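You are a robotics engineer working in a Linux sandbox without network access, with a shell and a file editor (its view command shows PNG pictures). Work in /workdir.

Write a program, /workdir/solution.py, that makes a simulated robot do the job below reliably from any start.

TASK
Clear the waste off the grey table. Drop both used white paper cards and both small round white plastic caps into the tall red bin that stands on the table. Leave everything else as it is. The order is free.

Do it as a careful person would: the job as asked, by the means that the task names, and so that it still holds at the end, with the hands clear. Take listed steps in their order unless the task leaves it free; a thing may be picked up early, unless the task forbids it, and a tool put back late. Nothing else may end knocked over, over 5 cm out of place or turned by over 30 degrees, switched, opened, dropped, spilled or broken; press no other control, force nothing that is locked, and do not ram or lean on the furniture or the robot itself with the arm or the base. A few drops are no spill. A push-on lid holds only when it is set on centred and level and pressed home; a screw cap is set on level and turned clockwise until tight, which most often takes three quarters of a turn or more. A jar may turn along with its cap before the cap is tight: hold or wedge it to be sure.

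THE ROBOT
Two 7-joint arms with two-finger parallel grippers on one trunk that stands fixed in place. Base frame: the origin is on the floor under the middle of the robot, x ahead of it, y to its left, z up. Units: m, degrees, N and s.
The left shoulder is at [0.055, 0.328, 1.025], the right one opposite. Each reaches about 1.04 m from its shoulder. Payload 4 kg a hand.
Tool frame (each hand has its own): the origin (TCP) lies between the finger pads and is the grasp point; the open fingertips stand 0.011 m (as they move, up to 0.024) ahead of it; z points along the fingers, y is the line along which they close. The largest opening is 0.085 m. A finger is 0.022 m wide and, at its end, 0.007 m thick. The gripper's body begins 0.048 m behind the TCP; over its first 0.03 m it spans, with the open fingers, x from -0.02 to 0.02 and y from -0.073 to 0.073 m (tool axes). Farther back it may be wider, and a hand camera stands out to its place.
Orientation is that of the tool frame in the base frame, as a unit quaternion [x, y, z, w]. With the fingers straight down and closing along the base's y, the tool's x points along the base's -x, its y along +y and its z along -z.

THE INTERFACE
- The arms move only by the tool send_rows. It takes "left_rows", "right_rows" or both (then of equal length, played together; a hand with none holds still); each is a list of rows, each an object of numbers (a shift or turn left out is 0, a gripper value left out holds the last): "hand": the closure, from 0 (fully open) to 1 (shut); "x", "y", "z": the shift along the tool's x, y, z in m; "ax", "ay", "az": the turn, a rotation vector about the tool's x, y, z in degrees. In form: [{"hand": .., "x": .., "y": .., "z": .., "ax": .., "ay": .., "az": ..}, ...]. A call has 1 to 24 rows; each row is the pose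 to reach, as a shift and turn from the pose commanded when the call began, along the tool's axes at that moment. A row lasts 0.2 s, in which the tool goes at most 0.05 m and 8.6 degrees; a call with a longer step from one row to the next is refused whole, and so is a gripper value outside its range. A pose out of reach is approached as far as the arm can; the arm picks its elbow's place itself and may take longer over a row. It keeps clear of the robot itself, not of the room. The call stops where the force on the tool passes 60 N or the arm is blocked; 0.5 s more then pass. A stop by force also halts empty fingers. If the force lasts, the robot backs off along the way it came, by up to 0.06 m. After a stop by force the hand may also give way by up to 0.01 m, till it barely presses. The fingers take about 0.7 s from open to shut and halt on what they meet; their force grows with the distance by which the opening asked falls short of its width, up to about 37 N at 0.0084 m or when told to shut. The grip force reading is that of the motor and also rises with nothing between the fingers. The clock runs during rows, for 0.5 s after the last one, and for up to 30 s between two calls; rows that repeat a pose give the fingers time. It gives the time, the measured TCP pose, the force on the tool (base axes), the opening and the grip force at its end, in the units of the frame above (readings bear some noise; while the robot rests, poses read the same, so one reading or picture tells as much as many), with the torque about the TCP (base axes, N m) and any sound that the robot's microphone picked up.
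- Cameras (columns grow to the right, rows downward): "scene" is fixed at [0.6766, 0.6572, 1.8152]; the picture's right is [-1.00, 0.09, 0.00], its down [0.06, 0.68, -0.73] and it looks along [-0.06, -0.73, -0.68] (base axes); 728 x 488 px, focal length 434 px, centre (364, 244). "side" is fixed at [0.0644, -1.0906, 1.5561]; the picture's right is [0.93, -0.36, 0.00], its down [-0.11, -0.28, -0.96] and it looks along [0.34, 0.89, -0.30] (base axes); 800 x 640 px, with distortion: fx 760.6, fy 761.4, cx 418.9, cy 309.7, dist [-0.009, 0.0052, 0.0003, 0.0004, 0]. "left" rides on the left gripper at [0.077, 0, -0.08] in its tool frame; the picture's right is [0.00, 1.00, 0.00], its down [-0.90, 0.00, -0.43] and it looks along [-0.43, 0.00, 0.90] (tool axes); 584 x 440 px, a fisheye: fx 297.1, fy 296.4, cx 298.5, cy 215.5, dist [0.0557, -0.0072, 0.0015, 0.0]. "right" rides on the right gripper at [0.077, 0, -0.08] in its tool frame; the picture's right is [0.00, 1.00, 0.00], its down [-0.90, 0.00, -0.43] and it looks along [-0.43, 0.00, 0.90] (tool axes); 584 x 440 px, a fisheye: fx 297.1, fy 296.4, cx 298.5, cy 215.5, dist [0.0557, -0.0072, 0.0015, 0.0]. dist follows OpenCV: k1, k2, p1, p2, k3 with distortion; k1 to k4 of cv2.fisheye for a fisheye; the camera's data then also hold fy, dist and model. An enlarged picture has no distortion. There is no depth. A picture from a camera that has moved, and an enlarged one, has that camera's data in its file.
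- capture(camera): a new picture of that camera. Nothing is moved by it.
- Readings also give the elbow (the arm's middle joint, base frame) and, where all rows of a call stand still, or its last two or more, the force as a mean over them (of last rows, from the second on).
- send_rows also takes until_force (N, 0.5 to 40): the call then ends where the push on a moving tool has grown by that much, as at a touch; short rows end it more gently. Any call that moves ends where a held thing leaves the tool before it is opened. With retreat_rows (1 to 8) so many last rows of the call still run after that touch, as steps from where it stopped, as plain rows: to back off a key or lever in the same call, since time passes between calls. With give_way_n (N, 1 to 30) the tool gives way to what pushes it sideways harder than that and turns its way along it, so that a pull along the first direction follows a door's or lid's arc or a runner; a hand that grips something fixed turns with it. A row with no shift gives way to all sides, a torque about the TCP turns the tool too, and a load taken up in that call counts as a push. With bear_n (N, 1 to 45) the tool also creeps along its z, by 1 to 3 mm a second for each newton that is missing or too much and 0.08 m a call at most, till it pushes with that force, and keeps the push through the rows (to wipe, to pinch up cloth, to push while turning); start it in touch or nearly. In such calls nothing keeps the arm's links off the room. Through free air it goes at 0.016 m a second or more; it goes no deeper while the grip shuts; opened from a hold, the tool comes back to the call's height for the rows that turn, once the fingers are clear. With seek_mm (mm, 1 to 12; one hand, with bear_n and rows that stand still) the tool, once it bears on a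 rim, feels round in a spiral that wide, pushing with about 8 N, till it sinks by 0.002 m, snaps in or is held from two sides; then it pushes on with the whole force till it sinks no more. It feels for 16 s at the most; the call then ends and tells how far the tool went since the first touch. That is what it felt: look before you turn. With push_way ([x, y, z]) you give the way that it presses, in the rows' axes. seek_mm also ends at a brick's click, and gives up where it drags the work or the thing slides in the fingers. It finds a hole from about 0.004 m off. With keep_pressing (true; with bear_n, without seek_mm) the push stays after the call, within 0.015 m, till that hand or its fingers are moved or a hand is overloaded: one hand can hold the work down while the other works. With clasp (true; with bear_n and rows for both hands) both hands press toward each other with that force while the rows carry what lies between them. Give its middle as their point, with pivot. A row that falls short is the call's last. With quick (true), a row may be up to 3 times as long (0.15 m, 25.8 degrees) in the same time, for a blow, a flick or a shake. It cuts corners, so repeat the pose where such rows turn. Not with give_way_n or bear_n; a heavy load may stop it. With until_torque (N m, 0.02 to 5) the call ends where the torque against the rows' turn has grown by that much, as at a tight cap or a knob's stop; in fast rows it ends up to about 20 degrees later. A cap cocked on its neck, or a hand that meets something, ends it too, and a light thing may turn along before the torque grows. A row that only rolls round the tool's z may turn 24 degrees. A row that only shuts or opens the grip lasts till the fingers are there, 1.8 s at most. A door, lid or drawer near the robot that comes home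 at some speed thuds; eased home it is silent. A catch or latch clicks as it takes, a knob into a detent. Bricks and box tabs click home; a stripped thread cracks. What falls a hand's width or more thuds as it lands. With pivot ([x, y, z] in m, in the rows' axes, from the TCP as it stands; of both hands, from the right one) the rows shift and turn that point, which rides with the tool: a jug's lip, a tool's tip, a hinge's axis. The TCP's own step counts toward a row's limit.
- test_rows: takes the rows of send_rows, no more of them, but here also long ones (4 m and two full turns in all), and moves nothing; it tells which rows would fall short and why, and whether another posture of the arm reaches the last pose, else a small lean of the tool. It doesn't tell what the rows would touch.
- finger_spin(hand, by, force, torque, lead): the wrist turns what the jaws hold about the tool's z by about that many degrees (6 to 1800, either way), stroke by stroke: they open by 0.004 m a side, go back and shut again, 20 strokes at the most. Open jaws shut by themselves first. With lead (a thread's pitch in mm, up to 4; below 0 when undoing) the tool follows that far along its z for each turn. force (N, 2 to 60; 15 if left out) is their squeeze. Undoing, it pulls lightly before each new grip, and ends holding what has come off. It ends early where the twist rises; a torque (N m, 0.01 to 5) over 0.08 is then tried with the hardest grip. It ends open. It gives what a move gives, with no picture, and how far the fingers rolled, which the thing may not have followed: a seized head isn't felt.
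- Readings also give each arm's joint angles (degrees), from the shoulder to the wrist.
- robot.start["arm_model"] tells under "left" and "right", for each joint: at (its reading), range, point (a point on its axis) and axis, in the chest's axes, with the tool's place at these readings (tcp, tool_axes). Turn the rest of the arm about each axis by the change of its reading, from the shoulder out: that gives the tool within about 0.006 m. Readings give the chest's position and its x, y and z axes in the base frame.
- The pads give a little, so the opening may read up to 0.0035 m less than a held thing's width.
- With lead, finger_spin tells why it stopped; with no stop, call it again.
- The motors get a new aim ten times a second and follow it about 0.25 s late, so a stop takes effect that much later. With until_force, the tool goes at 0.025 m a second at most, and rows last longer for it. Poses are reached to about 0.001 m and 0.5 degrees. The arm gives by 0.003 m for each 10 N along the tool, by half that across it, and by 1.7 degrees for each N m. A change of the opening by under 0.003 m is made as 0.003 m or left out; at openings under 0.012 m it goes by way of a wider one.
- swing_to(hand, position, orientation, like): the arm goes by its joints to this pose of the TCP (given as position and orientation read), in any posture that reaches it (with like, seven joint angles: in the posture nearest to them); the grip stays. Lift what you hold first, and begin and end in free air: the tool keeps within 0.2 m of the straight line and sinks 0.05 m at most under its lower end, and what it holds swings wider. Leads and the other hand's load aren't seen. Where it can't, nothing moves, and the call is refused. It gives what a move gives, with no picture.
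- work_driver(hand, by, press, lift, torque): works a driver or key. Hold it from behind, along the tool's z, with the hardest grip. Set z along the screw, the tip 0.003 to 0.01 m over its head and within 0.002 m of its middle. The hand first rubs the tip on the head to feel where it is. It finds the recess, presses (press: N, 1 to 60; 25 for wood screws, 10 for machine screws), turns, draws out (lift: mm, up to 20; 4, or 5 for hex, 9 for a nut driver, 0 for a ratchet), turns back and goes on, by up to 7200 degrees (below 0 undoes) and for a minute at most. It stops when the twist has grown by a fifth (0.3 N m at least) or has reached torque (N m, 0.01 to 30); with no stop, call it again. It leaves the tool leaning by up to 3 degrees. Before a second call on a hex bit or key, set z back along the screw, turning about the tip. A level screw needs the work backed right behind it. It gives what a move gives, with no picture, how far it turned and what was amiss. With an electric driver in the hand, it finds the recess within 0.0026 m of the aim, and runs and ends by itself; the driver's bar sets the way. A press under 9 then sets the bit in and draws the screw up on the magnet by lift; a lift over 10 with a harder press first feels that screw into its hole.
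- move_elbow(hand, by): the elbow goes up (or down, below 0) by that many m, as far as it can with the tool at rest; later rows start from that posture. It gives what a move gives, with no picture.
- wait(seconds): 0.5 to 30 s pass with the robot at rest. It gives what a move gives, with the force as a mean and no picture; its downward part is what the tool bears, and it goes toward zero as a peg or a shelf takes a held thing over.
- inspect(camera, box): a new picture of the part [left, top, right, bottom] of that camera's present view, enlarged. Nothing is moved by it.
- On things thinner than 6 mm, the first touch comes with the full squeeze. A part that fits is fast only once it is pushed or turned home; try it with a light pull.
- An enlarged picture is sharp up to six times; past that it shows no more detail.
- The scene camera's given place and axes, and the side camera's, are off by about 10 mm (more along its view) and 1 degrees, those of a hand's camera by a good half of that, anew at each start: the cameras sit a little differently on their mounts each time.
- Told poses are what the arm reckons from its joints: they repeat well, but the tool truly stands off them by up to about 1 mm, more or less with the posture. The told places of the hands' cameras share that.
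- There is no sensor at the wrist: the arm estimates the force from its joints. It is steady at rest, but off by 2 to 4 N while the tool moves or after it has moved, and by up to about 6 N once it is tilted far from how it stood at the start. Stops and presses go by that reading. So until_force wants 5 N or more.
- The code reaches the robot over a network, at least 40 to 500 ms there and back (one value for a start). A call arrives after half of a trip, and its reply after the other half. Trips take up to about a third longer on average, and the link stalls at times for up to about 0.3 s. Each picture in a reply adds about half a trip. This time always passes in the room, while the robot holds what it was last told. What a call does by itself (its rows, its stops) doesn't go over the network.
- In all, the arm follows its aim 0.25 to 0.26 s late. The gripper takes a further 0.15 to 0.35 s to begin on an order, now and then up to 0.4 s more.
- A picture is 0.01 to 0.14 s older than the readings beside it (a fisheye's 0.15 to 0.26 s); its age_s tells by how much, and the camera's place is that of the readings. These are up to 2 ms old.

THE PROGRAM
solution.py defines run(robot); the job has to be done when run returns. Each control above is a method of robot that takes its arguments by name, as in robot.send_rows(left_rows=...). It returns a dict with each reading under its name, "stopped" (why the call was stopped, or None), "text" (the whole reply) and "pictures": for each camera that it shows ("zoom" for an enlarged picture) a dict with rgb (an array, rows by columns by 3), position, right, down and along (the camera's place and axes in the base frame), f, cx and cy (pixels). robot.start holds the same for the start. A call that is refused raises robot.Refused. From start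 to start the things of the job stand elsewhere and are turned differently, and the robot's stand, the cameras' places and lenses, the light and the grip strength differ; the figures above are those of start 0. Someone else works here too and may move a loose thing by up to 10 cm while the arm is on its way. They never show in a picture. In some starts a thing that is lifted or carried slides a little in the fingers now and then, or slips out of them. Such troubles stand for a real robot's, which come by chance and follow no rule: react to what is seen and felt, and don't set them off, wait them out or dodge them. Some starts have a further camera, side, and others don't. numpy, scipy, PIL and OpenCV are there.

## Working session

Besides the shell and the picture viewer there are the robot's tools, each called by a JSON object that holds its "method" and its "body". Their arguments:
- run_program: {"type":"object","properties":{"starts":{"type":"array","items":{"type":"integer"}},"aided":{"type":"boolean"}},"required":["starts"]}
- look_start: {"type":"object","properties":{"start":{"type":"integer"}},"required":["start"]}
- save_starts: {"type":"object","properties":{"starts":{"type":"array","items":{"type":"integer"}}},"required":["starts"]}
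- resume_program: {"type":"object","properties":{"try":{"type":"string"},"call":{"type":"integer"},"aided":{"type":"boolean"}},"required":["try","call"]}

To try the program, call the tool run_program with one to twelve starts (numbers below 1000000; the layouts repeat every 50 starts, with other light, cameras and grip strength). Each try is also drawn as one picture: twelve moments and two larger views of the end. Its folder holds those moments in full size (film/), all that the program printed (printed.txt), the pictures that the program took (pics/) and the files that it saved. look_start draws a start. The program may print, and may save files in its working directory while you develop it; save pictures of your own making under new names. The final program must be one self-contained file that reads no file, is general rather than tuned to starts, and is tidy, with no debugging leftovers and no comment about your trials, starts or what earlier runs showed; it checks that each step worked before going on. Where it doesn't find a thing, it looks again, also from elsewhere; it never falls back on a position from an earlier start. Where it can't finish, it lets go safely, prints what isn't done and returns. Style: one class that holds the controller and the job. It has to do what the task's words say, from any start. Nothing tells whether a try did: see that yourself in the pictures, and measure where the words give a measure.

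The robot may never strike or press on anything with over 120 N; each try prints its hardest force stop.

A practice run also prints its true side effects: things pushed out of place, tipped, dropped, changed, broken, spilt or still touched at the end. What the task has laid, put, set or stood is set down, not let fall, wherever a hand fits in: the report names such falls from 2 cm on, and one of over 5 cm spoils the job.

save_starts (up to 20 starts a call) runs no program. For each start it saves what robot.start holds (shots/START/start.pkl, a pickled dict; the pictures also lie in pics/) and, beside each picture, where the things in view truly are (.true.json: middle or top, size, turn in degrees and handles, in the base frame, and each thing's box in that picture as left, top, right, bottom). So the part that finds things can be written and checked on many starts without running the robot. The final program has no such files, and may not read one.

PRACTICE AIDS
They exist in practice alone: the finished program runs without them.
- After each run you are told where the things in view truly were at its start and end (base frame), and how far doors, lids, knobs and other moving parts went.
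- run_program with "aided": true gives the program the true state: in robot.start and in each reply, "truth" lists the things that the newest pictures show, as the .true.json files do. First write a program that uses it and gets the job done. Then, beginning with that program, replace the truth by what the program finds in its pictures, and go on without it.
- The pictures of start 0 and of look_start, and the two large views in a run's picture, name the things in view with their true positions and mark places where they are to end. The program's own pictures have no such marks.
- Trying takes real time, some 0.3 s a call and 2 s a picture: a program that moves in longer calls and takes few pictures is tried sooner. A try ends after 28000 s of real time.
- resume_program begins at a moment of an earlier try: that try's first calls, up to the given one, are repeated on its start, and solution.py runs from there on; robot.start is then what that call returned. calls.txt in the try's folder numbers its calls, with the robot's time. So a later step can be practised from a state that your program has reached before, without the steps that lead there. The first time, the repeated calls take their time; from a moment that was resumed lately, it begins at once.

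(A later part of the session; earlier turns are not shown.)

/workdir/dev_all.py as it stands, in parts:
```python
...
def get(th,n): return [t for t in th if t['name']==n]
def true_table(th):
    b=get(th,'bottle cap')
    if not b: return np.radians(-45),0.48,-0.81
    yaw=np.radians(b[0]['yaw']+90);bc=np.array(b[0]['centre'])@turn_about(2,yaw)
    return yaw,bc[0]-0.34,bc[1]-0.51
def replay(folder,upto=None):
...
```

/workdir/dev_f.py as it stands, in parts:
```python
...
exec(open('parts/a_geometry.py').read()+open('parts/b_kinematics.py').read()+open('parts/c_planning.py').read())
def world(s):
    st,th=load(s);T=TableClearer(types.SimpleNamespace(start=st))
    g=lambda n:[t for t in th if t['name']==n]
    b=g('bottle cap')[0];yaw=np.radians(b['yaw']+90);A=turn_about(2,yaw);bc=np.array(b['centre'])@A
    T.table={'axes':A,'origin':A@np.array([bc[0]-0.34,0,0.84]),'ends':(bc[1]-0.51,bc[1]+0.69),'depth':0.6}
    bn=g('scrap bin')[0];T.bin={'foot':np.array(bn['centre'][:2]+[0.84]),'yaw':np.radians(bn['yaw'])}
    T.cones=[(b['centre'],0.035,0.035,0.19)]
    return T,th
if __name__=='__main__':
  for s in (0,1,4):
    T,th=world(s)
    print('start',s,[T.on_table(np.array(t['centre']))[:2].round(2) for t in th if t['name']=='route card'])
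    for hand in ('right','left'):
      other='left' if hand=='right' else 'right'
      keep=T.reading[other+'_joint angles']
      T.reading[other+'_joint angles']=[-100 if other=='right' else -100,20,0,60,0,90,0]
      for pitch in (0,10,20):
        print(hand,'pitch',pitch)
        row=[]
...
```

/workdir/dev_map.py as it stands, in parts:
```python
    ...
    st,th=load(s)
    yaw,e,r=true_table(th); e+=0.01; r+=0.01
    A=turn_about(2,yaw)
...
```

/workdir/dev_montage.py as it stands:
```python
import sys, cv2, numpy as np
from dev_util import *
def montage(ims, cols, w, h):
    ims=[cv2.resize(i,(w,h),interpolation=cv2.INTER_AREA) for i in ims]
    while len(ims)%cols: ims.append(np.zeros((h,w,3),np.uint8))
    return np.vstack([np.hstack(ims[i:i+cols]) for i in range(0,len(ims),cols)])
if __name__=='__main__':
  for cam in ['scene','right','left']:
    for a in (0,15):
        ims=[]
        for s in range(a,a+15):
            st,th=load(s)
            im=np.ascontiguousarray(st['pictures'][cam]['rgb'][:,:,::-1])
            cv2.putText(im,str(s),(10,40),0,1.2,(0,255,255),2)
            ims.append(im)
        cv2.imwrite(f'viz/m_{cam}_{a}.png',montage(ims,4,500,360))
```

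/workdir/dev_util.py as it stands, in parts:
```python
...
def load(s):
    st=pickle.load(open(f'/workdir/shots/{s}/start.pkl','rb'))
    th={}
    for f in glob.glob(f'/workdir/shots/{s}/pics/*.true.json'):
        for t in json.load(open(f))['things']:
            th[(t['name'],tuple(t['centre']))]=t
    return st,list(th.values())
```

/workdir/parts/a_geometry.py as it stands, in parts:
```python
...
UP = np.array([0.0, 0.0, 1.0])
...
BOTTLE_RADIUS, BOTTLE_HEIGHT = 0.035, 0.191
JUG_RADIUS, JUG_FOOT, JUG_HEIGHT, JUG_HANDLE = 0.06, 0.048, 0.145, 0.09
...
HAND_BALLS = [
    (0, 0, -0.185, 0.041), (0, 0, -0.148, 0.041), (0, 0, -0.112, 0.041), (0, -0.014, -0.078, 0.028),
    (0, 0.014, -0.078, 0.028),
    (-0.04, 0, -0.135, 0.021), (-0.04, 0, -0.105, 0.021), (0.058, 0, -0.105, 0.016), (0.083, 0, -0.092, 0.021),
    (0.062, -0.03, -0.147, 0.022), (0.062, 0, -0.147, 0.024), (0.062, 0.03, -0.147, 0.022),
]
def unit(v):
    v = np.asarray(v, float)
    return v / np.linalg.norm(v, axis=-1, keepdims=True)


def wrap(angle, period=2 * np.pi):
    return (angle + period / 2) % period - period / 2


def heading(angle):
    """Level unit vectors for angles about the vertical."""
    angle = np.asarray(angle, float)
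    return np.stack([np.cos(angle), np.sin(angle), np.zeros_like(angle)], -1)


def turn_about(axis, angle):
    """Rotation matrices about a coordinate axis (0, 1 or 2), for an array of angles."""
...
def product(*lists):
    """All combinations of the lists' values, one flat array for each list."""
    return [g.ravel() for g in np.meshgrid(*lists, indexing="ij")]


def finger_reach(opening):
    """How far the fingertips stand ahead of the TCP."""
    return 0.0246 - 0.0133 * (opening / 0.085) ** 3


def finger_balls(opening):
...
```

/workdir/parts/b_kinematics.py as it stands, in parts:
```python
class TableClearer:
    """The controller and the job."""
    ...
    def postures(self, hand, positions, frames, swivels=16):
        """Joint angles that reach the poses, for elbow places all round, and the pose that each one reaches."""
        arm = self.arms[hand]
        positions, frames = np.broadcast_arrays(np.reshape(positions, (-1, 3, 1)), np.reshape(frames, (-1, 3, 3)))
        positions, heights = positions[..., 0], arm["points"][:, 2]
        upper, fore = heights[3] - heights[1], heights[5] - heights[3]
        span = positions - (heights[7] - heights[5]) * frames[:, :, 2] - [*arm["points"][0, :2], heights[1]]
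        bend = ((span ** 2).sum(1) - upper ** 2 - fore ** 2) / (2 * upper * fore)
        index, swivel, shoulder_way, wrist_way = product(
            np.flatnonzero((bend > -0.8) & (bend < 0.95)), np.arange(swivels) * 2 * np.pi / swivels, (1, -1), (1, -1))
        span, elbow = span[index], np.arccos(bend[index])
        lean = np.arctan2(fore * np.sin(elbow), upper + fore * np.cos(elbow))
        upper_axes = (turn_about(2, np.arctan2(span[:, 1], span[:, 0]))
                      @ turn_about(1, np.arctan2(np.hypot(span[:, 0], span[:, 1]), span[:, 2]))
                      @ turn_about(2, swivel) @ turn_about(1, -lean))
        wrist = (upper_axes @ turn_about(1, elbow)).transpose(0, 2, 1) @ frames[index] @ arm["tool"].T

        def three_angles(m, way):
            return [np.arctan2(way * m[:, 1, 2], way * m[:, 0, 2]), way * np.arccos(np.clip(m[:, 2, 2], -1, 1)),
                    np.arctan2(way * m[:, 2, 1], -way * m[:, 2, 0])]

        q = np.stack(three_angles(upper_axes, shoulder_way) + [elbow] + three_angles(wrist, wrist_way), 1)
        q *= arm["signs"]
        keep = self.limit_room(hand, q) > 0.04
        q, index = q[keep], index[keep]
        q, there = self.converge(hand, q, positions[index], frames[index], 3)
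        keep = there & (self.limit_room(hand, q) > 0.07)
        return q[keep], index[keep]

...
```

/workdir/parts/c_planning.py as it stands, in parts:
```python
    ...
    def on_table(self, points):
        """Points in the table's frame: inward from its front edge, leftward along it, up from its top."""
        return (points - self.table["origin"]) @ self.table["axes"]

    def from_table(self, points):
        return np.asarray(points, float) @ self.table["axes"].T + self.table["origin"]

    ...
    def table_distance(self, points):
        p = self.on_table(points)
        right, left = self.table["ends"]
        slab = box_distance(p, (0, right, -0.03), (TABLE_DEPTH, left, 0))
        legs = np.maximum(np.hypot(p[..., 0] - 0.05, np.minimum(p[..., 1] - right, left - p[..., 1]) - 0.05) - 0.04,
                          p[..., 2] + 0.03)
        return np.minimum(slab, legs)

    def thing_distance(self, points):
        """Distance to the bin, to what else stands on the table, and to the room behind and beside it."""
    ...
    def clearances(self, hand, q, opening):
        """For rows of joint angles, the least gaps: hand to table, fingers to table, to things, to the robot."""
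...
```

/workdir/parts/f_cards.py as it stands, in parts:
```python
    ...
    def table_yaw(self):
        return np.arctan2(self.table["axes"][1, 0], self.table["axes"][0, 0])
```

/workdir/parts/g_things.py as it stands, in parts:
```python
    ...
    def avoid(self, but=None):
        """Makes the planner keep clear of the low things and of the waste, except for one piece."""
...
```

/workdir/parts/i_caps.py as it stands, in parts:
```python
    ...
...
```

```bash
            if thing is not but and thing["kind"] == "cap":
                points.append(thing["at"] + CAP_RIM * heading(np.arange(12) * np.pi / 6) + (CAP_HEIGHT - 0.005) * UP)
            elif thing is not but:
                points.append(thing["at"] + card_border(8, 5)[0] @ turn_about(2, thing["yaw"]).T - 0.012 * UP)
        points = np.vstack(points)
        self.low_things = cKDTree(points) if len(points) else None
''')
edit('g_things.py',('        self.tall_things_found = bottle is not None and jug is not None\n        self.avoid()\n','        self.avoid()\n        return bottle is not None and jug is not None\n'))

edit('h_survey.py',
('''        self.call("wait", seconds=0.5)
        return self.add_view(hand, self.call("capture", camera=hand)["pictures"][hand])
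''','''        self.call("wait", seconds=0.5)
        view = self.add_view(hand, self.call("capture", camera=hand)["pictures"][hand])
        if self.felt:
            self.find_waste(view)
            self.note(view)
        return view

    def find_waste(self, view):
        """Lists the cards and caps that a view shows; while the table's height is in doubt, tries other heights."""
        cards = self.find_cards(view)
        for height in (-0.03, -0.06, 0.03):
            if self.height_doubt > 0.01 and not any(card["share"] > 0.7 for card in cards):
                cards = self.find_cards(view, height)
        view["seen"], view["level"] = cards + self.find_caps(view), self.table["origin"][2]

    def note(self, view):
        """Brings the list of the waste on the table up to date with a view."""
        fresh = [seen for seen in view["seen"] if -0.01 < self.on_table(seen["at"])[0] < TABLE_DEPTH - 0.02
                 and self.past_cones(view["position"], seen["at"][None], -0.01)[0]]
        for thing in self.things:
            same = [s for s in fresh if s["kind"] == thing["kind"] and np.linalg.norm(s["at"] - thing["at"]) < 0.025]
            if same:
                fresh = [s for s in fresh if s is not same[0]]
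                if same[0]["pixel"] / same[0]["share"] ** 2 < 1.3 * thing["pixel"] / thing["share"] ** 2:
                    thing.update(same[0])
                thing["belief"] = min(thing["belief"] + same[0]["share"], 2)
            else:
                ring = thing["at"] + (0.03 if thing["kind"] == "cap" else 0.06) * heading(np.arange(8) * np.pi / 4)
                if (self.look_at(view, "white", ring)[1] & self.past_cones(view["position"], ring)).all():
                    thing["belief"] -= np.clip((0.7 - np.linalg.norm(view["position"] - thing["at"])) / 0.4, 0, 1)
        self.things = [t for t in self.things if t["belief"] > 0] + [dict(s, belief=s["share"]) for s in fresh]

    def past_cones(self, eyes, points, margin=0.005):
        """Which sight lines from the eyes to the points pass the bottle and the jug by."""
        line = eyes - points
        clear = np.ones(line.shape[:-1], bool)
        for centre, radius, _, height in self.cones:
            for share in (0.2, 0.5, 0.8):
                passing = points + line * (share * height / line[..., 2:])
                clear &= np.linalg.norm((passing - centre)[..., :2], axis=-1) > radius + margin
        return clear
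'''))
swap('h_survey.py','        line = eyes - points\n        for centre, radius, _, height in self.cones:\n            if height','        span = np.linalg.norm(line','''        seen &= self.past_cones(eyes, points)
        line = eyes - points
''')
edit('h_survey.py',('(0.85 - span ** 2 / line[..., 2]) / 0.35','(0.85 - span ** 2 / np.maximum(line[..., 2], 0.01)) / 0.35'),
('def next_view(self, hand, points, weights, earlier):','def next_view(self, hand, points, weights, earlier, least_gain):'),
('if gain[i] > 0.03 and','if gain[i] > least_gain and'),
('        for view in earlier:\n','        for view in (v for v in earlier if v["tool"] is not None):\n'))
swap('h_survey.py','    def update_room(self):','    def rest(self, hand):','''    def update_room(self):
        """Refits the cameras' mounts, the table and the bin to all the views so far, and lists the waste anew."""
        close = [v for v in self.views if v["tool"] is not None]
        for view in close:
            if abs(view.get("level", 0.0) - self.table["origin"][2]) > 0.006:
                self.find_waste(view)
        cards = [seen for view in close for seen in view["seen"] if seen["kind"] == "card" and seen["share"] > 0.7]
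        if cards:
            self.calibrate(cards)
        height = self.table["origin"][2] if cards or self.felt else None
        fit, _ = self.fit_bin(self.views, [[*self.bin["foot"], self.bin["yaw"]]], height)
        self.bin = {"foot": np.array([*fit[:2], height or fit[2]]), "yaw": fit[3]}
        self.fit_table(self.views, self.bin["foot"][2])
        self.refine_edge(close)
        self.things = []
        for view in close:
            for seen in view["seen"]:
                if seen["kind"] == "card":
                    self.place_card(seen)
                else:
                    seen["at"] = on_level(view, seen["middle"], self.bin["foot"][2] + CAP_HEIGHT) - CAP_HEIGHT * UP
            self.note(view)

    def first_look(self):
        for camera, picture in self.robot.start["pictures"].items():
            self.add_view(camera, picture)
        fit, share = self.find_bin(self.views)
        self.bin = {"foot": fit[:3], "yaw": fit[3]}
        self.fit_table(self.views, fit[2])
        self.update_room()

    def open_places(self, around, near, far):
        """Places on the table, with weights that fall off with their distance from a point."""
        points = self.table_grid(0.03).reshape(-1, 3)
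        points = points[self.bin_distance(points + 0.01 * UP) > 0.01]
        return points, np.clip((far - np.linalg.norm((points - around)[:, :2], axis=1)) / (far - near), 0.02, 1)

    def survey(self, hand):
        """Looks the table over, most closely round the bin and the waste, and maps what stands on it."""
        self.set_opening(hand, 0.0)
        for count in range(14):
            points, weights = self.open_places(self.bin["foot"] - 0.1 * self.table["axes"][:, 0], 0.35, 0.65)
            for thing in self.things:
                weights *= 1 + 2 * (np.linalg.norm(points - thing["at"], axis=1) < 0.07)
            points, weights = np.vstack([points, points[::3] + 0.16 * UP]), np.append(weights, weights[::3])
            if not self.next_view(hand, points, weights, self.views, 0.004):
                break
            self.update_room()
            if count >= 5 and self.map_obstacles():
                break
        self.map_obstacles()
        self.surveyed = True

    def feel_table(self, hand):
        """Touches a bare spot of the table with the shut fingers, to learn its height."""
        spots = self.table_grid(0.04)[2:8].reshape(-1, 3)
        spots = spots[self.thing_distance(spots + 0.02 * UP) > 0.06]
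        for thing in self.things:
            spots = spots[self.waste_distance(thing, spots) > 0.04]
        spots = spots[np.argsort(np.linalg.norm(spots - self.bin["foot"], axis=1))[:20]]
        index, turn = product(np.arange(len(spots)), np.radians(np.arange(0, 360, 60)))
        path = spots[index][:, None] + UP * (finger_reach(0.0) + np.array([[0.08], [0.0]]))
        frames = np.repeat(tool_frame(-UP, heading(turn))[:, None], 2, 1)
        chosen = self.approach(hand, self.rank(hand, path, frames, 0.0, [0.02, -0.005, 0.03, 0.02], 0.0 * turn))
        if chosen is None:
            return
        hover, spot = path[chosen]
        slack = 0.008 + min(3 * self.height_doubt, 0.05)
        self.glide(hand, spot + slack * UP)
        stopped = self.glide(hand, spot - slack * UP, speed=0.01, until_force=5)
        height = self.pose(hand)[0][2] - finger_reach(0.0)
        self.glide(hand, hover)
        if stopped and abs(height - self.table["origin"][2]) < slack - 0.002:
            self.table["origin"][2], self.height_doubt, self.felt = height, 0.0005, True
            self.update_room()
            self.map_obstacles()

''')
edit('g_things.py',('''                "pixel": pixel}''','''                "pixel": pixel, "share": fits / 36}'''))
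edit('h_survey.py',('''        if self.felt:
            self.find_waste(view)''','''        if self.surveyed:
            self.find_waste(view)'''))
edit('d_motion.py',('''    def glide(self''','''    def approach(self, hand, ways, risk=None):
        """Travels to the start of the best of the ranked ways that has a route; gives its candidate, or None."""
        for _, candidate, q in ways[:3] + ways[3:100:12]:
            path = self.route(hand, q, self.reading[hand + "_opening"], risk)
            if path is not None:
                return candidate if all(self.swing(hand, waypoint) for waypoint in path) else None
        return None

    def glide(self'''))
E
cat > parts/i_caps.py <<'E'

    # ------------------------------------------------------------------ taking a cap

    def seen_again(self, hand, thing, reach):
        """Looks; gives the piece of waste as this view shows it, or None if it is not within reach of where it was."""
        place = thing["at"]
        view = self.look(hand)
        near = [s for s in view["seen"] if s["kind"] == thing["kind"] and np.linalg.norm(s["at"] - place) < reach]
        if near:
            thing.update(min(near, key=lambda s: np.linalg.norm(s["at"] - place)))
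            self.things = [t for t in self.things if t is not thing and np.linalg.norm(t["at"] - thing["at"]) > 0.025]
            self.things.append(thing)
        return bool(near)

    def forget(self, thing):
        self.things = [t for t in self.things if t is not thing]

    def cap_ways(self, hand, cap, opening, gap):
        """Ranked ways to pinch a cap across its wall, with their tool paths and axes."""
        way, lean, side = product(np.radians(np.arange(0, 360, 15)), np.radians([0, 12, 24, 36, 48, 58]), (1, -1))
        keep = (side > 0) | (lean > 0) & (lean < 0.5)
        way, lean, side = heading(way[keep]), lean[keep, None], side[keep, None]
        z = way * np.sin(lean) - UP * np.cos(lean)
        frames = tool_frame(z, side * (way * np.cos(lean) + UP * np.sin(lean)))
        grasp = (cap["at"] + UP * (0.004 + 0.008 * np.cos(lean) + 0.011 * np.sin(lean))
                 - z * (finger_reach(2 * CAP_RIM) - 0.008))
        back = unit(UP - 2 * z)
        path = np.stack([grasp + share * back for share in (0.09, 0.04, 0.0)], 1)
        cost = (0.8 * lean + 0.3 * (side < 0))[:, 0] + self.random.uniform(0, 0.1 + cap.get("tries", 0) * 0.4, len(z))
        self.avoid(but=cap)
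        ways = self.rank(hand, path, np.repeat(frames[:, None], 3, 1), opening, [0.008, 0.0, gap, 0.015], cost)
        self.avoid()
        return ways, path, frames

    def take_cap(self, hand, cap):
        """Picks a cap up; False if that failed, None if this hand has no way to it."""
        for opening, gap in ((0.066, 0.014), (0.056, 0.007)):
            ways, path, frames = self.cap_ways(hand, cap, opening, gap)
            if ways:
                break
        else:
            return None
        self.set_opening(hand, opening)
        chosen = self.approach(hand, ways)
        if chosen is None:
            return False
        planned = cap["at"]
        (far, near, grasp), frame = path[chosen] - planned, frames[chosen]
        if not self.seen_again(hand, cap, 0.02) or np.linalg.norm(cap["at"] - planned) > gap:
            return False
        stopped = self.glide(hand, cap["at"] + near, frame)
        if not stopped and self.seen_again(hand, cap, 0.006):
            stopped = self.glide(hand, cap["at"] + grasp, frame, speed=0.025, until_force=8)
            if not stopped or np.linalg.norm(self.pose(hand)[0] - cap["at"] - grasp) < 0.004:
                if self.set_opening(hand, 0.0) > 0.012:
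                    self.forget(cap)
                    self.loads[hand] = [(0, 0, 0.016, 0.028)]
                    return not self.glide(hand, cap["at"] + far, frame) or False
                self.set_opening(hand, opening)
        self.glide(hand, planned + far, frame)
        return False
E
cat > parts/j_cards.py <<'E'

    # ------------------------------------------------------------------ taking a card

    def pinch_poses(self, centre, yaw):
        """Level pinches on the part of a card that juts over the table's edge: paths, axes and areas gripped."""
        angle, aside, side = product(np.radians(np.arange(-66, 67, 12)), np.arange(-0.05, 0.051, 0.01), (1, -1))
        z = heading(angle + self.table_yaw())
        across = np.cross(UP, z)
        inward, along = self.table["axes"].T[:2]
        tips = self.from_table([0, self.on_table(centre)[1], CARD_THICKNESS + 0.001]) + aside[:, None] * along
        tips -= (EDGE_GAP + 0.011 * np.abs(np.sin(angle)))[:, None] * inward
        back, wide = product(np.arange(0.001, 0.028, 0.002), np.arange(-0.01, 0.011, 0.002))
        pad = tips[:, None] - back[:, None] * z[:, None] + wide[:, None] * across[:, None]
        area = 0.002 ** 2 * (self.waste_distance({"kind": "card", "at": centre, "yaw": yaw}, pad) < -0.002).sum(1)
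        best = area.reshape(-1, 11, 2)
        best = (np.arange(11)[:, None] == (best - 1e-4 * np.abs(aside).reshape(best.shape)).argmax(1)[:, None]).ravel()
        keep = best & (area > 0.00012)
        grasp, z = tips[keep] - finger_reach(0.0) * z[keep], z[keep]
        outside = grasp - 0.05 * unit(z + inward)
        path = np.stack([outside + 0.06 * UP, outside, grasp], 1)
        return path, tool_frame(z, across[keep] * side[keep, None]), area[keep]

    def pinch_ways(self, hand, centre, yaw):
        path, frames, area = self.pinch_poses(centre, yaw)
        cost = 4 * (1 - np.minimum(area / 0.0005, 1)) ** 2 - 0.5 * frames[:, :, 2] @ self.table["axes"][:, 0]
        ways = self.rank(hand, path, np.repeat(frames[:, None], 3, 1), PINCH_OPENING, [0.008, 0.002, 0.012, 0.015],
                         cost, 24) if len(path) else []
        return ways, path, frames, area

    def card_room(self, card, centres, yaws):
        """The least gap round a card that is moved through these places (path, step) on the table."""
        x, y = product(np.linspace(-1, 1, 9) * CARD_HALF[0], np.linspace(-1, 1, 5) * CARD_HALF[1])
        points = centres[..., None, :] + np.column_stack([x, y, 0 * x]) @ np.swapaxes(turn_about(2, yaws), -1, -2)
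        gap = self.thing_distance(points + 0.008 * UP)
        for thing in self.things:
            if thing is not card:
                gap = np.minimum(gap, self.waste_distance(thing, points))
        return gap.min(-1)

    def drag_goals(self, hand, card):
        """Places at the table's edge where a card can be drawn to and pinched: (cost, centre, turn), best first."""
        u, v, _ = self.on_table(card["at"])
        slant = wrap(card["yaw"] - self.table_yaw(), np.pi)
        aside, turn = product(np.arange(-0.3, 0.301, 0.03), np.radians(np.arange(-60, 61, 15)))
        jut = np.abs(np.column_stack([np.cos(slant + turn), np.sin(slant + turn)])) @ CARD_HALF
        goals = self.from_table(np.column_stack([np.clip(jut - 0.044, 0.016, 0.03), v + aside, 0 * jut + CARD_THICKNESS]))
        shares = np.linspace(0, 1, 13)
        room = self.card_room(card, card["at"] + shares[:, None] * (goals - card["at"])[:, None],
                              card["yaw"] + shares * turn[:, None])
        free = (room >= np.minimum(room[:, :1] - 0.002 + 0.02 * shares, 0.012)).all(1)
        cost = (6 * np.abs(aside) + 0.9 * np.abs(turn) + 120 * np.maximum(0.062 - jut, 0)
                + 30 * np.maximum(0.03 - room[:, -1], 0))
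        found = []
        for i in np.flatnonzero(free)[np.argsort(cost[free])]:
            if len(found) >= 3 and cost[i] > found[2][0] - 0.3 or len(found) >= 8:
                break
            ways = self.pinch_ways(hand, goals[i], card["yaw"] + turn[i])[0]
            if len(ways) >= 4:
                found = sorted(found + [(cost[i] + ways[3][0], goals[i], turn[i])], key=lambda goal: goal[0])
        return found

    def drag_ways(self, hand, card, goal, turn, opening, gap):
        """Ranked ways to draw a card along, both fingertips pressing on its long axis."""
        lean, side, shift = product(np.radians([0, 12, -12, 24, -24, 36, -36]), (1, -1), (-0.012, 0.0, 0.012))
        shares = np.linspace(0, 1, 5)
        long = heading(card["yaw"] + shares * turn)
        across = np.cross(UP, long)
        lean, side, shift = lean[:, None, None], side[:, None, None], shift[:, None, None]
        z = across * np.sin(lean) - UP * np.cos(lean)
        frames = tool_frame(z, side * across)
        touch = card["at"] + shares[:, None] * (goal - card["at"]) + shift * long
        path = touch - z * finger_reach(opening) + 0.011 * np.abs(np.sin(lean)) * UP + 0.011 * np.sign(lean) * across
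        outer = self.on_table(touch[:, -1])[:, 0] - abs(long[-1] @ self.table["axes"][:, 0]) * opening / 2
        cost = (1.5 * np.abs(lean) + 0.4 * (lean * side < 0) + 8 * np.abs(shift)).ravel() + 40 * np.maximum(-outer, 0)
        path = np.concatenate([path[:, :1] + 0.06 * UP, path, path[:, -1:] + 0.06 * UP], 1)
        frames = np.concatenate([frames[:, :1], frames, frames[:, -1:]], 1)
        cost += self.random.uniform(0, 0.1 + 0.3 * card.get("tries", 0), len(cost))
        return self.rank(hand, path, frames, opening, [0.008, -0.005, gap, 0.015], cost, 24), path, frames

    def drag_card(self, hand, card):
        """Draws a card part way over the table's edge; False if that failed, None if there is no way to."""
        self.avoid(but=card)
        goals, plans = self.drag_goals(hand, card), []
        for opening, gap in ((0.075, 0.012), (0.075, 0.006), (0.04, 0.008)):
            for cost, goal, turn in [] if plans else goals:
                ways, path, frames = self.drag_ways(hand, card, goal, turn, opening, gap)
                if ways:
                    plans.append((cost + ways[0][0], opening, gap, goal, turn, ways, path, frames))
        self.avoid()
        if not plans:
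            return None
        _, opening, gap, goal, turn, ways, path, frames = min(plans, key=lambda plan: plan[0])
        self.set_opening(hand, opening)
        chosen = self.approach(hand, ways)
        if chosen is None:
            return False
        planned, yaw = card["at"], card["yaw"]
        if (not self.seen_again(hand, card, 0.02) or np.linalg.norm(card["at"] - planned) > gap
                or abs(wrap(card["yaw"] - yaw, np.pi)) > 0.1):
            return False
        path, frames = path[chosen], frames[chosen]
        start = path[1] + card["at"] - planned
        pressed = (not self.glide(hand, start + 0.008 * UP, frames[1])
                   and self.glide(hand, start - 0.008 * UP, speed=0.01, until_force=5)
                   and abs(self.pose(hand)[0][2] - start[2]) < 0.005)
        if pressed:
            end = np.append(path[-2, :2], self.pose(hand)[0][2])
            self.glide(hand, end, frames[-2], speed=0.04, pause=4, bear_n=9, push_way=(-UP @ frames[1]).tolist())
            card.update(at=goal, yaw=yaw + turn)
        above = self.pose(hand)[0] + 0.06 * UP
        if self.glide(hand, above):
            self.glide(hand, above)
        return bool(pressed) and self.seen_again(hand, card, 0.15)

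    def take_card(self, hand, card):
        """Picks a card up, by way of the table's edge; False if that failed, None if this hand has no way to it."""
        for drags in range(3):
            self.avoid(but=card)
            ways, path, frames, area = self.pinch_ways(hand, card["at"], card["yaw"])
            self.avoid()
            if ways and area[ways[0][1]] > (0.0003, 0.00018, 0.00012)[drags]:
                break
            dragged = self.drag_card(hand, card) if drags < 2 else False
            if not dragged:
                return dragged
        self.set_opening(hand, PINCH_OPENING)
        chosen = self.approach(hand, ways)
        if chosen is None:
            return False
        (hover, outside, grasp), frame = path[chosen], frames[chosen]
        self.look(hand)
        if not self.glide(hand, outside, frame) and not self.glide(hand, grasp, frame, speed=0.025, until_force=10):
            self.look(hand)
            if self.set_opening(hand, 0.0) < 0.006:
                self.forget(card)
                x, y = product((-0.042, 0, 0.042), (-0.019, 0.019))
                centres = (card["at"] + np.column_stack([x, y, 0 * x]) @ turn_about(2, card["yaw"]).T - grasp) @ frame
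                self.loads[hand] = [(*centre, 0.029) for centre in centres]
                return not self.glide(hand, grasp + 0.07 * UP, frame)
            self.set_opening(hand, PINCH_OPENING)
        self.glide(hand, outside, frame)
        self.glide(hand, hover, frame)
        return False
E
cat > parts/k_job.py <<'E'

    # ------------------------------------------------------------------ the job

    def fall_risk(self, hand, q):
        """How bad it would be, in these postures, if the load slipped: it should stay above bare table or the bin."""
        axes, origins = self.chain(hand, q)
        load = origins[:, 7] + axes[:, 7] @ np.mean(self.loads[hand], 0)[:3]
        risk = 3 * np.clip((0.07 - self.on_table(load)[:, 0]) / 0.07, 0, 1.5)
        for centre, _, radius, _ in self.cones:
            risk += 2 * (np.linalg.norm((load - centre)[:, :2], axis=1) < radius + 0.02)
        return risk

    def bin_load(self, hand):
        """Carries the load over the bin's mouth and drops it in; False if it was lost on the way."""
        self.avoid()
        way, pitch, roll, depth = product(np.radians(np.arange(0, 360, 30)), np.radians([25, 45, 65, 85]),
                                          np.radians([0, 90, 180, 270]), (0.03, -0.02))
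        z = heading(way) * np.cos(pitch)[:, None] - UP * np.sin(pitch)[:, None]
        frames = tool_frame(z, UP) @ turn_about(2, roll)
        load = self.bin["foot"] + UP * (BIN_HEIGHT + depth[:, None]) - 0.02 * heading(way)
        positions = load - frames @ np.mean(self.loads[hand], 0)[:3]
        cost = 0.4 * np.cos(pitch) + 0.3 * (1 - np.cos(roll)) + 4 * depth
        ways = self.rank(hand, positions[:, None], frames[:, None], 0.085, [0.04, 0.04, 0.03, 0.025], cost)
        if self.approach(hand, ways, lambda q: self.fall_risk(hand, q)) is None:
            return False
        self.look(hand)
        self.set_opening(hand, 0.085)
        self.loads[hand] = []
        self.call("wait", seconds=0.5)
        self.look(hand)
        return True

    def do_job(self):
        hand = "right"
        self.first_look()
        self.rest("left")
        self.survey(hand)
        self.feel_table(hand)
        for _ in range(12):
            if not self.things:
                break
            thing = min(self.things, key=lambda t: (t.get("tries", 0), t["kind"] != "cap", self.on_table(t["at"])[0]))
            taken = (self.take_cap if thing["kind"] == "cap" else self.take_card)(hand, thing)
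            thing["tries"] = thing.get("tries", 0) + 1
            if taken and self.bin_load(hand):
                self.binned[thing["kind"]] += 1
            elif self.loads[hand]:
                self.loads[hand] = []
                self.set_opening(hand, 0.085)
                self.look(hand)
        self.rest(hand)
        print(self.binned)
E
python3 - <<'E'
import sys; sys.path.insert(0,'/workdir')
from dev_edit import *
edit('a_geometry.py',('''# Gaps kept while travelling''','''# A card is pinched with the fingers this far open, their tips this far outside the table's edge.
PINCH_OPENING, EDGE_GAP = 0.035, 0.007

# Gaps kept while travelling'''))
edit('d_motion.py',('speed=0.1, settle=1, **options','speed=0.1, pause=0, **options'),
('23 - settle)) + 1','22 - pause)) + 1'),
('shares = list(np.arange(1, count + 1) / count) + [1.0] * settle','shares = [0.0] * pause + list(np.arange(1, count + 1) / count) + [1.0]'))
E
cat > dev_run.py <<'E'
def _trace(cls,names):
    for n in names:
        def wrapit(f,n=n):
            def g(self,*a,**k):
                t=_time.process_time(); r=f(self,*a,**k)
                d=[np.round(self.on_table(x['at'])[:2],3).tolist() for x in a if isinstance(x,dict) and 'at' in x]
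                extra=''
                if n in('survey','feel_table'):
                    extra='z=%.4f+-%.4f yaw=%.2f u0=%.4f bin=%s %.1f dbg=%s cones=%s mount=%s\n     things=%s'%(self.table['origin'][2],self.height_doubt,np.degrees(self.table_yaw()),self.table['origin']@self.table['axes'][:,0],self.bin['foot'][:2].round(3),np.degrees(self.bin['yaw']),np.round(self.dbg,1),[c[0][:2].round(3).tolist() for c in self.cones[1:]],self.mounts['right'].round(4),[(x['kind'],x['at'][:2].round(3).tolist(),round(float(x['belief']),1)) for x in self.things])
                print('%s call=%d t=%.0f cpu=%.1f %s -> %s %s'%(n,len(self.robot.calls),self.reading['time'],_time.process_time()-t,d or '',r,extra))
                return r
            return g
        setattr(cls,n,wrapit(getattr(cls,n)))
_trace(TableClearer,[n for n in 'survey feel_table take_cap take_card drag_card seen_again bin_load search rest'.split() if hasattr(TableClearer,n)])
def run(robot):
    global VERBOSE; VERBOSE=False
    robot=_Log(robot)
    try: TableClearer(robot).do_job()
    finally: robot.save()
E
sed -i 's/^    def seen_again.*/&/' parts/i_caps.py; ./build.sh && rm -f runs/*/T.pkl && cat > dev_g.py <<'E'
from dev_all import *
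for s in (1,12,19,21):
    t0=time.time(); T,th=cached('runs/006_start%d'%s); T.map_obstacles(); T.update_room(); T.map_obstacles();T.surveyed=True
    yaw,e,r=true_table(th)
    print(s,'z',T.table['origin'][2].round(4),'edge',(T.table['origin']@T.table['axes'][:,0]-e-0.01).round(4),np.degrees(T.table_yaw()-yaw).round(2),np.round(T.dbg,1),(T.cones[0][0]-get(th,'bottle cap')[0]['centre'])[:2],len(T.fixed_points),'%.1fs'%(time.time()-t0))
    for t in T.things:
        d=min(np.linalg.norm(np.array(x['centre'][:2])-t['at'][:2]) for x in th if t['kind'] in x['name'])
        t0=time.time()
        if t['kind']=='cap':
            w,p,f=T.cap_ways('right',t,0.066,0.014); info=(len(w),round(w[0][0],2),f[w[0][1]][:,2]) if w else None
        else:
            T.avoid(but=t); g=T.drag_goals('right',t); info=[(round(c,2),T.on_table(p)[:2].round(3).tolist(),round(np.degrees(a)),[round(x[0],2) for x in T.drag_ways('right',t,p,a,0.075,0.012)[0][:1]]) for c,p,a in g[:3]]
        print('   ',t['kind'],T.on_table(t['at'])[:2].round(3),'err %.4f belief %.1f'%(d,t['belief']),info,'%.1fs'%(time.time()-t0))
E
python3 dev_g.py
```

```text
   view gain 0.302 [0.19 0.21 0.31];   view gain 0.251 [ 0.32 -0.48  0.33];   view gain 0.186 [0.28 0.18 0.29];   view gain 0.12 [ 0.22 -0.45  0.33];   view gain 0.081 [ 0.27 -0.59  0.37];   view gain 0.081 [0.13 0.18 0.29];   view gain 0.049 [0.27 0.17 0.33];   view gain 0.051 [ 0.02 -0.32  0.29];   view gain 0.248 [ 0.2  -0.32  0.32];   view gain 0.194 [ 0.3  -0.37  0.31];   view gain 0.082 [ 0.23 -0.28  0.33];   view gain 0.066 [ 0.39 -0.27  0.29];   view gain 0.119 [-0.06  0.18  0.34];   view gain 0.038 [ 0.13 -0.26  0.28];   view gain 0.038 [-0.03  0.31  0.27];   view gain 0.056 [ 0.35 -0.19  0.3 ];1 z 0.8431 edge 0.0099 -0.0 [3.4 0.9 4.9 1.4] [-0.0021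 -0.0035] 2283 8.8s
    card [ 0.08  -0.011] err 0.0023 belief 2.0 [(np.float64(0.8), [0.018, -0.041], -30, [np.float64(0.43)]), (np.float64(0.94), [0.018, -0.011], -30, [np.float64(0.46)]), (np.float64(1.01), [0.023, -0.011], 30, [np.float64(0.54)])] 1.4s
    card [0.046 0.154] err 0.0025 belief 2.0 [(np.float64(1.87), [0.02, 0.424], 0, []), (np.float64(2.01), [0.02, 0.334], 0, []), (np.float64(2.05), [0.02, 0.454], 0, [])] 0.4s
    cap [ 0.093 -0.153] err 0.0032 belief 2.0 (1766, np.float64(0.49), array([ 0.2876, -0.2876, -0.9135])) 0.4s
    cap [ 0.401 -0.232] err 0.0043 belief 2.0 None 0.1s
    card [0.01  0.153] err 0.0366 belief 0.4 [(np.float64(1.87), [0.02, 0.423], 0, []), (np.float64(1.96), [0.02, 0.333], 0, []), (np.float64(2.05), [0.02, 0.453], 0, [])] 0.4s
12 z 0.8426 edge 0.0115 -0.1 [3.6 1.  3.9 0.8] [-0.0008  0.0008] 1746 8.7s
    card [ 0.071 -0.19 ] err 0.0017 belief 2.0 [(np.float64(0.68), [0.027, -0.25], 0, [np.float64(0.83)]), (np.float64(0.72), [0.02, -0.16], 15, [np.float64(1.22)]), (np.float64(0.78), [0.027, -0.22], 0, [np.float64(0.92)])] 2.1s
    card [ 0.084 -0.052] err 0.0009 belief 2.0 [(np.float64(0.85), [0.02, 0.128], 0, []), (np.float64(1.03), [0.02, 0.158], 0, [np.float64(3.07)]), (np.float64(1.09), [0.028, 0.128], 15, [])] 1.4s
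    cap [ 0.302 -0.451] err 0.0046 belief 2.0 (40, np.float64(1.31), array([-0.,  0., -1.])) 0.3s
    cap [ 0.229 -0.352] err 0.0034 belief 2.0 (45, np.float64(1.7), array([ 0.104 , -0.1801, -0.9781])) 0.2s
    card [ 0.065 -0.052] err 0.0198 belief 0.1 [(np.float64(0.85), [0.02, 0.128], 0, []), (np.float64(1.03), [0.02, 0.158], 0, [np.float64(2.07)]), (np.float64(1.09), [0.028, 0.128], 15, [])] 1.5s
19 z 0.8474 edge 0.0105 0.05 [6.  0.8 5.1 1.1] [-0.0013  0.0006] 1856 9.1s
    card [ 0.036 -0.01 ] err 0.0006 belief 2.0 [(np.float64(1.19), [0.018, -0.01], -30, [np.float64(1.21)]), (np.float64(1.33), [0.018, -0.04], -30, [np.float64(1.27)]), (np.float64(1.41), [0.023, -0.01], 30, [np.float64(1.24)])] 1.0s
    card [0.036 0.15 ] err 0.0009 belief 2.0 [(np.float64(0.85), [0.021, 0.15], 30, [np.float64(1.21)]), (np.float64(1.0), [0.021, 0.18], 30, [np.float64(1.18)]), (np.float64(1.06), [0.021, 0.15], -30, [np.float64(1.23)])] 1.1s
    cap [ 0.021 -0.158] err 0.0005 belief 2.0 (2362, np.float64(0.12), array([-0.,  0., -1.])) 0.5s
    card [0.196 0.484] err 0.3697 belief 0.5 [] 0.1s
    card [0.17  0.509] err 0.3830 belief 0.5 [] 0.1s
    cap [ 0.163 -0.144] err 0.0021 belief 2.0 (660, np.float64(0.63), array([-0.1521,  0.5678, -0.809 ])) 0.3s
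21 z 0.8396 edge 0.0126 -0.03 [5.2 0.9 5.3 1.1] [-0.0011 -0.0017] 2633 8.9s
    card [ 0.095 -0.215] err 0.0007 belief 2.0 [(np.float64(0.38), [0.024, -0.215], 0, [np.float64(0.58)]), (np.float64(0.58), [0.024, -0.245], 0, [np.float64(0.58)]), (np.float64(0.76), [0.029, -0.215], -15, [np.float64(0.57)])] 1.7s
    cap [ 0.317 -0.429] err 0.0004 belief 2.0 None 0.3s
    cap [ 0.172 -0.34 ] err 0.0006 belief 2.0 (1167, np.float64(0.14), array([ 0.,  0., -1.])) 0.4s
    card [0.078 0.118] err 0.0004 belief 2.0 [(np.float64(-0.19), [0.03, 0.118], 0, [np.float64(0.25)]), (np.float64(-0.01), [0.03, 0.148], 0, [np.float64(0.25)]), (np.float64(-0.01), [0.03, 0.088], 0, [np.float64(0.26)])] 2.0s
    card [ 0.065 -0.399] err 0.1861 belief 0.4 [(np.float64(2.67), [0.022, -0.339], -60, [np.float64(2.29)])] 1.2s
```

```bash
cd /workdir && python3 - <<'E'
s=open('dev_all.py').read()
s=s.replace("return np.radians(-45),0.48,-0.81","return np.radians(-45),0.5,-0.80").replace("bc[0]-0.34,bc[1]-0.51","bc[0]-0.32,bc[1]-0.50")
s+='''def world(s):
    """controller with a true world"""
    st,th=load(s);T=TableClearer(types.SimpleNamespace(start=st)); yaw,e,r=true_table(th); A=turn_about(2,yaw)
    T.table={'axes':A,'origin':A@np.array([e,0,0.84]),'ends':np.array([r,r+1.2])}
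    bn=get(th,'scrap bin')[0];T.bin={'foot':np.array(bn['centre'][:2]+[0.84]),'yaw':np.radians(bn['yaw'])}
    bottle=T.from_table([0.32,r+0.5,0]); way=heading(yaw+np.radians(20)); jug=T.from_table([0.15,r+0.37,0])-0.012*way
    T.cones=[(bottle,BOTTLE_RADIUS,BOTTLE_RADIUS,0.15),(bottle,0.045,0.019,BOTTLE_HEIGHT),(jug,JUG_FOOT,JUG_RADIUS,JUG_HEIGHT)]
    ways=heading(yaw+np.radians([10,15,20,25,30]))
    pts=[jug+o*ways+z*UP for o,z in [(JUG_HANDLE+0.003,z) for z in np.arange(0.035,0.13,0.015)]+[(0.075,0.127),(-0.07,0.142)]]
    for t in get(th,'rubber stamp')+get(th,'ink pad'):
        x,y,z=product(*[np.linspace(-.5,.5,7)*k for k in t['size']]); pts.append(np.array(t['centre'])+np.column_stack([x,y,z])@turn_about(2,np.radians(t['yaw'])).T)
    T.fixed_points=np.vstack(pts); T.surveyed=True
    T.things=[{'kind':k,'at':np.array(t['centre'][:2]+[0.84+(k=='card')*.0015]),'yaw':np.radians(t['yaw']),'belief':2} for t in th for k in('cap','card') if t['name'] in('blanking '+k,'route '+k)]
    T.avoid()
    T.reading['left_joint angles']=REST
    return T,th
REST=[-100,20,0,60,0,90,0]
'''
open('dev_all.py','w').write(s)
E
sed -i 's/yaw,e,r=true_table(th); e+=0.01; r+=0.01/yaw,e,r=true_table(th)/' dev_map.py; sed -i 's/-e-0.01)/-e)/' dev_g.py
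cat > dev_f2.py <<'E'
from dev_all import *
import dev_all
st,calls=pickle.load(open('runs/006_start1/calls.pkl','rb')); dev_all.REST[:]=calls[-1][2]['left_joint angles']; print(dev_all.REST)
for s in range(30):
    T,th=world(s); out=[]
    for t in T.things:
        if t['kind']!='cap': continue
        r=[]
        for op,gap in((0.066,0.014),(0.056,0.014),(0.056,0.007),(0.05,0.003)):
            w,p,f=T.cap_ways('right',t,op,gap); r.append(len(w))
            if len(w)>20: break
        if len(r)>1: out.append((T.on_table(t['at'])[:2].round(3).tolist(),r,(f[w[0][1]][:,2]@T.table['axes']).round(2).tolist() if w else None))
    if out: print(s,out)
E
time python3 dev_f2.py
```

```text
Traceback (most recent call last):
  File "/workdir/dev_f2.py", line 3, in <module>
    st,calls=pickle.load(open('runs/006_start1/calls.pkl','rb')); dev_all.REST[:]=calls[-1][2]['left_joint angles']; print(dev_all.REST)
                                                                                  ~~~~~~~~~~~~^^^^^^^^^^^^^^^^^^^^^
KeyError: 'left_joint angles'

real	0m0.519s
user	0m0.648s
sys	0m0.071s
```

```bash
cd /workdir && sed -i "s/calls\[-1\]\[2\]\['left_joint angles'\]/calls[-2][2]['left_joint angles']/" dev_f2.py && time python3 dev_f2.py
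```

```text
[-135.3, -16.7, -45.2, 95.5, -11.8, 96.1, -90.1]
1 [([0.404, -0.23], [0, 0, 0, 0], None)]
6 [([0.333, -0.388], [0, 28], [0.29, 0.29, -0.91])]
8 [([0.389, -0.252], [0, 0, 0, 0], None)]
11 [([0.402, -0.257], [0, 0, 0, 0], None)]
21 [([0.32, -0.429], [0, 0, 152], [0.1, 0.18, -0.98])]
27 [([0.478, -0.221], [0, 0, 12, 29], [0.59, 0.0, -0.81])]
real	0m29.260s
user	0m27.669s
sys	0m1.751s
```

```bash
cd /workdir && sed -i 's/^REST=.*/REST=[-135.3,-16.7,-45.2,95.5,-11.8,96.1,-90.1]/' dev_all.py && cat > dev_f3.py <<'E'
from dev_all import *
import sys
for s in (1,8,11,27):
    T,th=world(s)
    cap=max([t for t in T.things if t['kind']=='cap'],key=lambda t:T.on_table(t['at'])[0]); T.avoid(but=cap)
    b=T.cones[0][0]; T.cones[:2]=[(b,.034,.034,.128),(b,.06,.0175,.191)][:1]+[(b,.034,.028,.145),(b,.034,.018,.165),(b,.018,.018,.191)]
    print('start',s,T.on_table(cap['at'])[:2].round(3),'bin',T.on_table(T.bin['foot'])[:2].round(3),np.degrees(wrap(T.bin['yaw']-T.table_yaw(),np.pi/2)).round(),'shoulder',T.on_table(T.arms['right']['points'][1]).round(2))
    N=60000; R=Rotation.random(N,random_state=1).as_matrix(); R=R[(R[:,2,2]<-0.3)]
    for mode,op in(('cross',0.054),('wall',0.016)):
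      for hand in ('right',):
        F=R if mode=='wall' else R[np.abs(R[:,2,1])<0.25]
        if mode=='wall': F=np.vstack([F,F]); sg=np.repeat([1,-1],len(R))[:,None]
        z,y=F[:,:,2],F[:,:,1]; yl=unit(y*[1,1,0])
        P=cap['at']+UP*0.016-z*(finger_reach(op)-0.008)+(sg*yl*0.017 if mode=='wall' else 0)
        # cheap hand-only test
        B=np.array(HAND_BALLS+finger_balls(op)); C=P[:,None]+B[:,:3]@F.transpose(0,2,1)
        ok=((T.thing_distance(C)-B[:,3]).min(1)>0.003)&((T.table_distance(C)-B[:,3])[:,B[:,3]>0.015].min(1)>0.008)
        idx=np.flatnonzero(ok); q,i=T.postures(hand,P[idx],F[idx],12); i=idx[i]
        if not len(q): print('  ',mode,hand,'none'); continue
        c=T.clearances(hand,q,op); good=(c[:,0]>0.008)&(c[:,3]>0.015)
        alpha=np.degrees(np.arcsin(np.abs(y[i,2])))
        for lo,hi in((0,7),(7,14),(14,22),(22,30),(30,40),(40,50),(50,70)):
            m=good&(alpha>=lo)&(alpha<hi)
            if m.any():
                k=np.flatnonzero(m)[c[m,2].argmax()]
                print('  ',mode,hand,'alpha',lo,hi,'gap %.3f'%c[k,2],'z',(z[i[k]]@T.table['axes']).round(2),'x',(F[i[k],:,0]@T.table['axes']).round(2),'n>8mm',(c[m,2]>0.008).sum(),'elbow',np.degrees(q[k,3]).round(), '' if mode=='cross' else 'side %.1f'%float((sg[i[k]]*yl[i[k]])@unit(z[i[k]]*[1,1,0])))
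E
time python3 dev_f3.py
```

```text
start 1 [ 0.404 -0.23 ] bin [0.311 0.007] -2.0 shoulder [-0.39 -0.34  0.18]
   cross right none
   wall right alpha 22 30 gap 0.004 z [ 0.3   0.71 -0.64] x [ 0.39 -0.7  -0.6 ] n>8mm 0 elbow 20.0 side 0.5
   wall right alpha 30 40 gap 0.004 z [ 0.27  0.61 -0.74] x [ 0.96 -0.08  0.28] n>8mm 0 elbow 22.0 side -0.9
   wall right alpha 40 50 gap 0.008 z [ 0.24  0.66 -0.71] x [ 0.94 -0.35 -0.01] n>8mm 0 elbow 20.0 side -1.0
start 8 [ 0.389 -0.252] bin [ 0.404 -0.023] 17.0 shoulder [-0.22 -0.19  0.18]
   cross right alpha 0 7 gap 0.021 z [-0.27 -0.02 -0.96] x [ 0.95 -0.14 -0.27] n>8mm 259 elbow 27.0 
   cross right alpha 7 14 gap 0.021 z [-0.29 -0.02 -0.96] x [ 0.83  0.5  -0.26] n>8mm 235 elbow 21.0 
   cross right alpha 14 22 gap 0.019 z [-0.26  0.05 -0.96] x [ 0.55  0.83 -0.1 ] n>8mm 30 elbow 25.0 
   wall right alpha 0 7 gap 0.031 z [-0.27  0.18 -0.95] x [ 0.93 -0.21 -0.3 ] n>8mm 847 elbow 17.0 side 0.3
   wall right alpha 7 14 gap 0.027 z [-0.2   0.01 -0.98] x [-0.26 -0.97  0.04] n>8mm 1136 elbow 26.0 side -1.0
   wall right alpha 14 22 gap 0.026 z [-0.23  0.12 -0.97] x [ 0.7   0.71 -0.08] n>8mm 566 elbow 21.0 side -0.9
   wall right alpha 22 30 gap 0.019 z [-0.17  0.35 -0.92] x [0.82 0.56 0.06] n>8mm 326 elbow 26.0 side -1.0
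   wall right alpha 30 40 gap 0.020 z [-0.15  0.55 -0.82] x [0.91 0.4  0.1 ] n>8mm 112 elbow 20.0 side -1.0
   wall right alpha 40 50 gap 0.014 z [-0.05  0.75 -0.66] x [0.96 0.23 0.18] n>8mm 128 elbow 28.0 side -0.9
start 11 [ 0.402 -0.257] bin [ 0.359 -0.062] 1.0 shoulder [-0.22 -0.19  0.18]
   cross right alpha 0 7 gap 0.012 z [-0.21  0.16 -0.96] x [ 0.94 -0.23 -0.24] n>8mm 76 elbow 24.0 
   cross right alpha 7 14 gap 0.018 z [-0.19  0.3  -0.94] x [ 0.9  -0.32 -0.28] n>8mm 227 elbow 24.0 
   cross right alpha 14 22 gap 0.010 z [-0.18  0.17 -0.97] x [ 0.82  0.57 -0.05] n>8mm 12 elbow 29.0 
   wall right alpha 0 7 gap 0.023 z [-0.15  0.25 -0.96] x [ 0.75 -0.6  -0.28] n>8mm 625 elbow 26.0 side 0.3
   wall right alpha 7 14 gap 0.028 z [-0.15  0.35 -0.92] x [ 0.83 -0.47 -0.31] n>8mm 1160 elbow 25.0 side 0.5
   wall right alpha 14 22 gap 0.030 z [-0.14  0.26 -0.95] x [0.71 0.7  0.09] n>8mm 1011 elbow 24.0 side -1.0
   wall right alpha 22 30 gap 0.026 z [-0.09  0.48 -0.87] x [0.89 0.43 0.14] n>8mm 878 elbow 27.0 side -0.9
   wall right alpha 30 40 gap 0.025 z [-0.1   0.54 -0.84] x [0.88 0.45 0.19] n>8mm 612 elbow 22.0 side -0.9
   wall right alpha 40 50 gap 0.026 z [-0.01  0.72 -0.7 ] x [0.99 0.11 0.09] n>8mm 366 elbow 30.0 side -1.0
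start 27 [ 0.478 -0.221] bin [0.366 0.   ] 0.0 shoulder [-0.39 -0.34  0.18]
   cross right alpha 0 7 gap 0.024 z [ 0.52  0.04 -0.85] x [ 0.85 -0.15  0.51] n>8mm 410 elbow 27.0 
   cross right alpha 7 14 gap 0.020 z [ 0.55  0.02 -0.83] x [ 0.82 -0.21  0.54] n>8mm 504 elbow 32.0 
   cross right alpha 14 22 gap 0.014 z [ 0.68  0.01 -0.73] x [0.68 0.37 0.63] n>8mm 73 elbow 53.0 
   wall right alpha 0 7 gap 0.023 z [ 0.47  0.03 -0.88] x [ 0.87 -0.2   0.46] n>8mm 732 elbow 19.0 side -0.2
   wall right alpha 7 14 gap 0.018 z [ 0.57  0.11 -0.81] x [ 0.82 -0.1   0.56] n>8mm 875 elbow 38.0 side 0.2
   wall right alpha 14 22 gap 0.023 z [ 0.49  0.14 -0.86] x [ 0.85 -0.29  0.44] n>8mm 1121 elbow 21.0 side 0.5
   wall right alpha 22 30 gap 0.029 z [ 0.52  0.1  -0.85] x [ 0.61 -0.74  0.28] n>8mm 1031 elbow 19.0 side 0.8
   wall right alpha 30 40 gap 0.021 z [ 0.66  0.06 -0.75] x [ 0.53 -0.75  0.4 ] n>8mm 400 elbow 48.0 side 0.7
   wall right alpha 40 50 gap 0.002 z [ 0.51  0.47 -0.72] x [ 0.45 -0.86 -0.25] n>8mm 0 elbow 21.0 side 0.9
real	0m6.174s
user	0m5.985s
sys	0m0.388s
```

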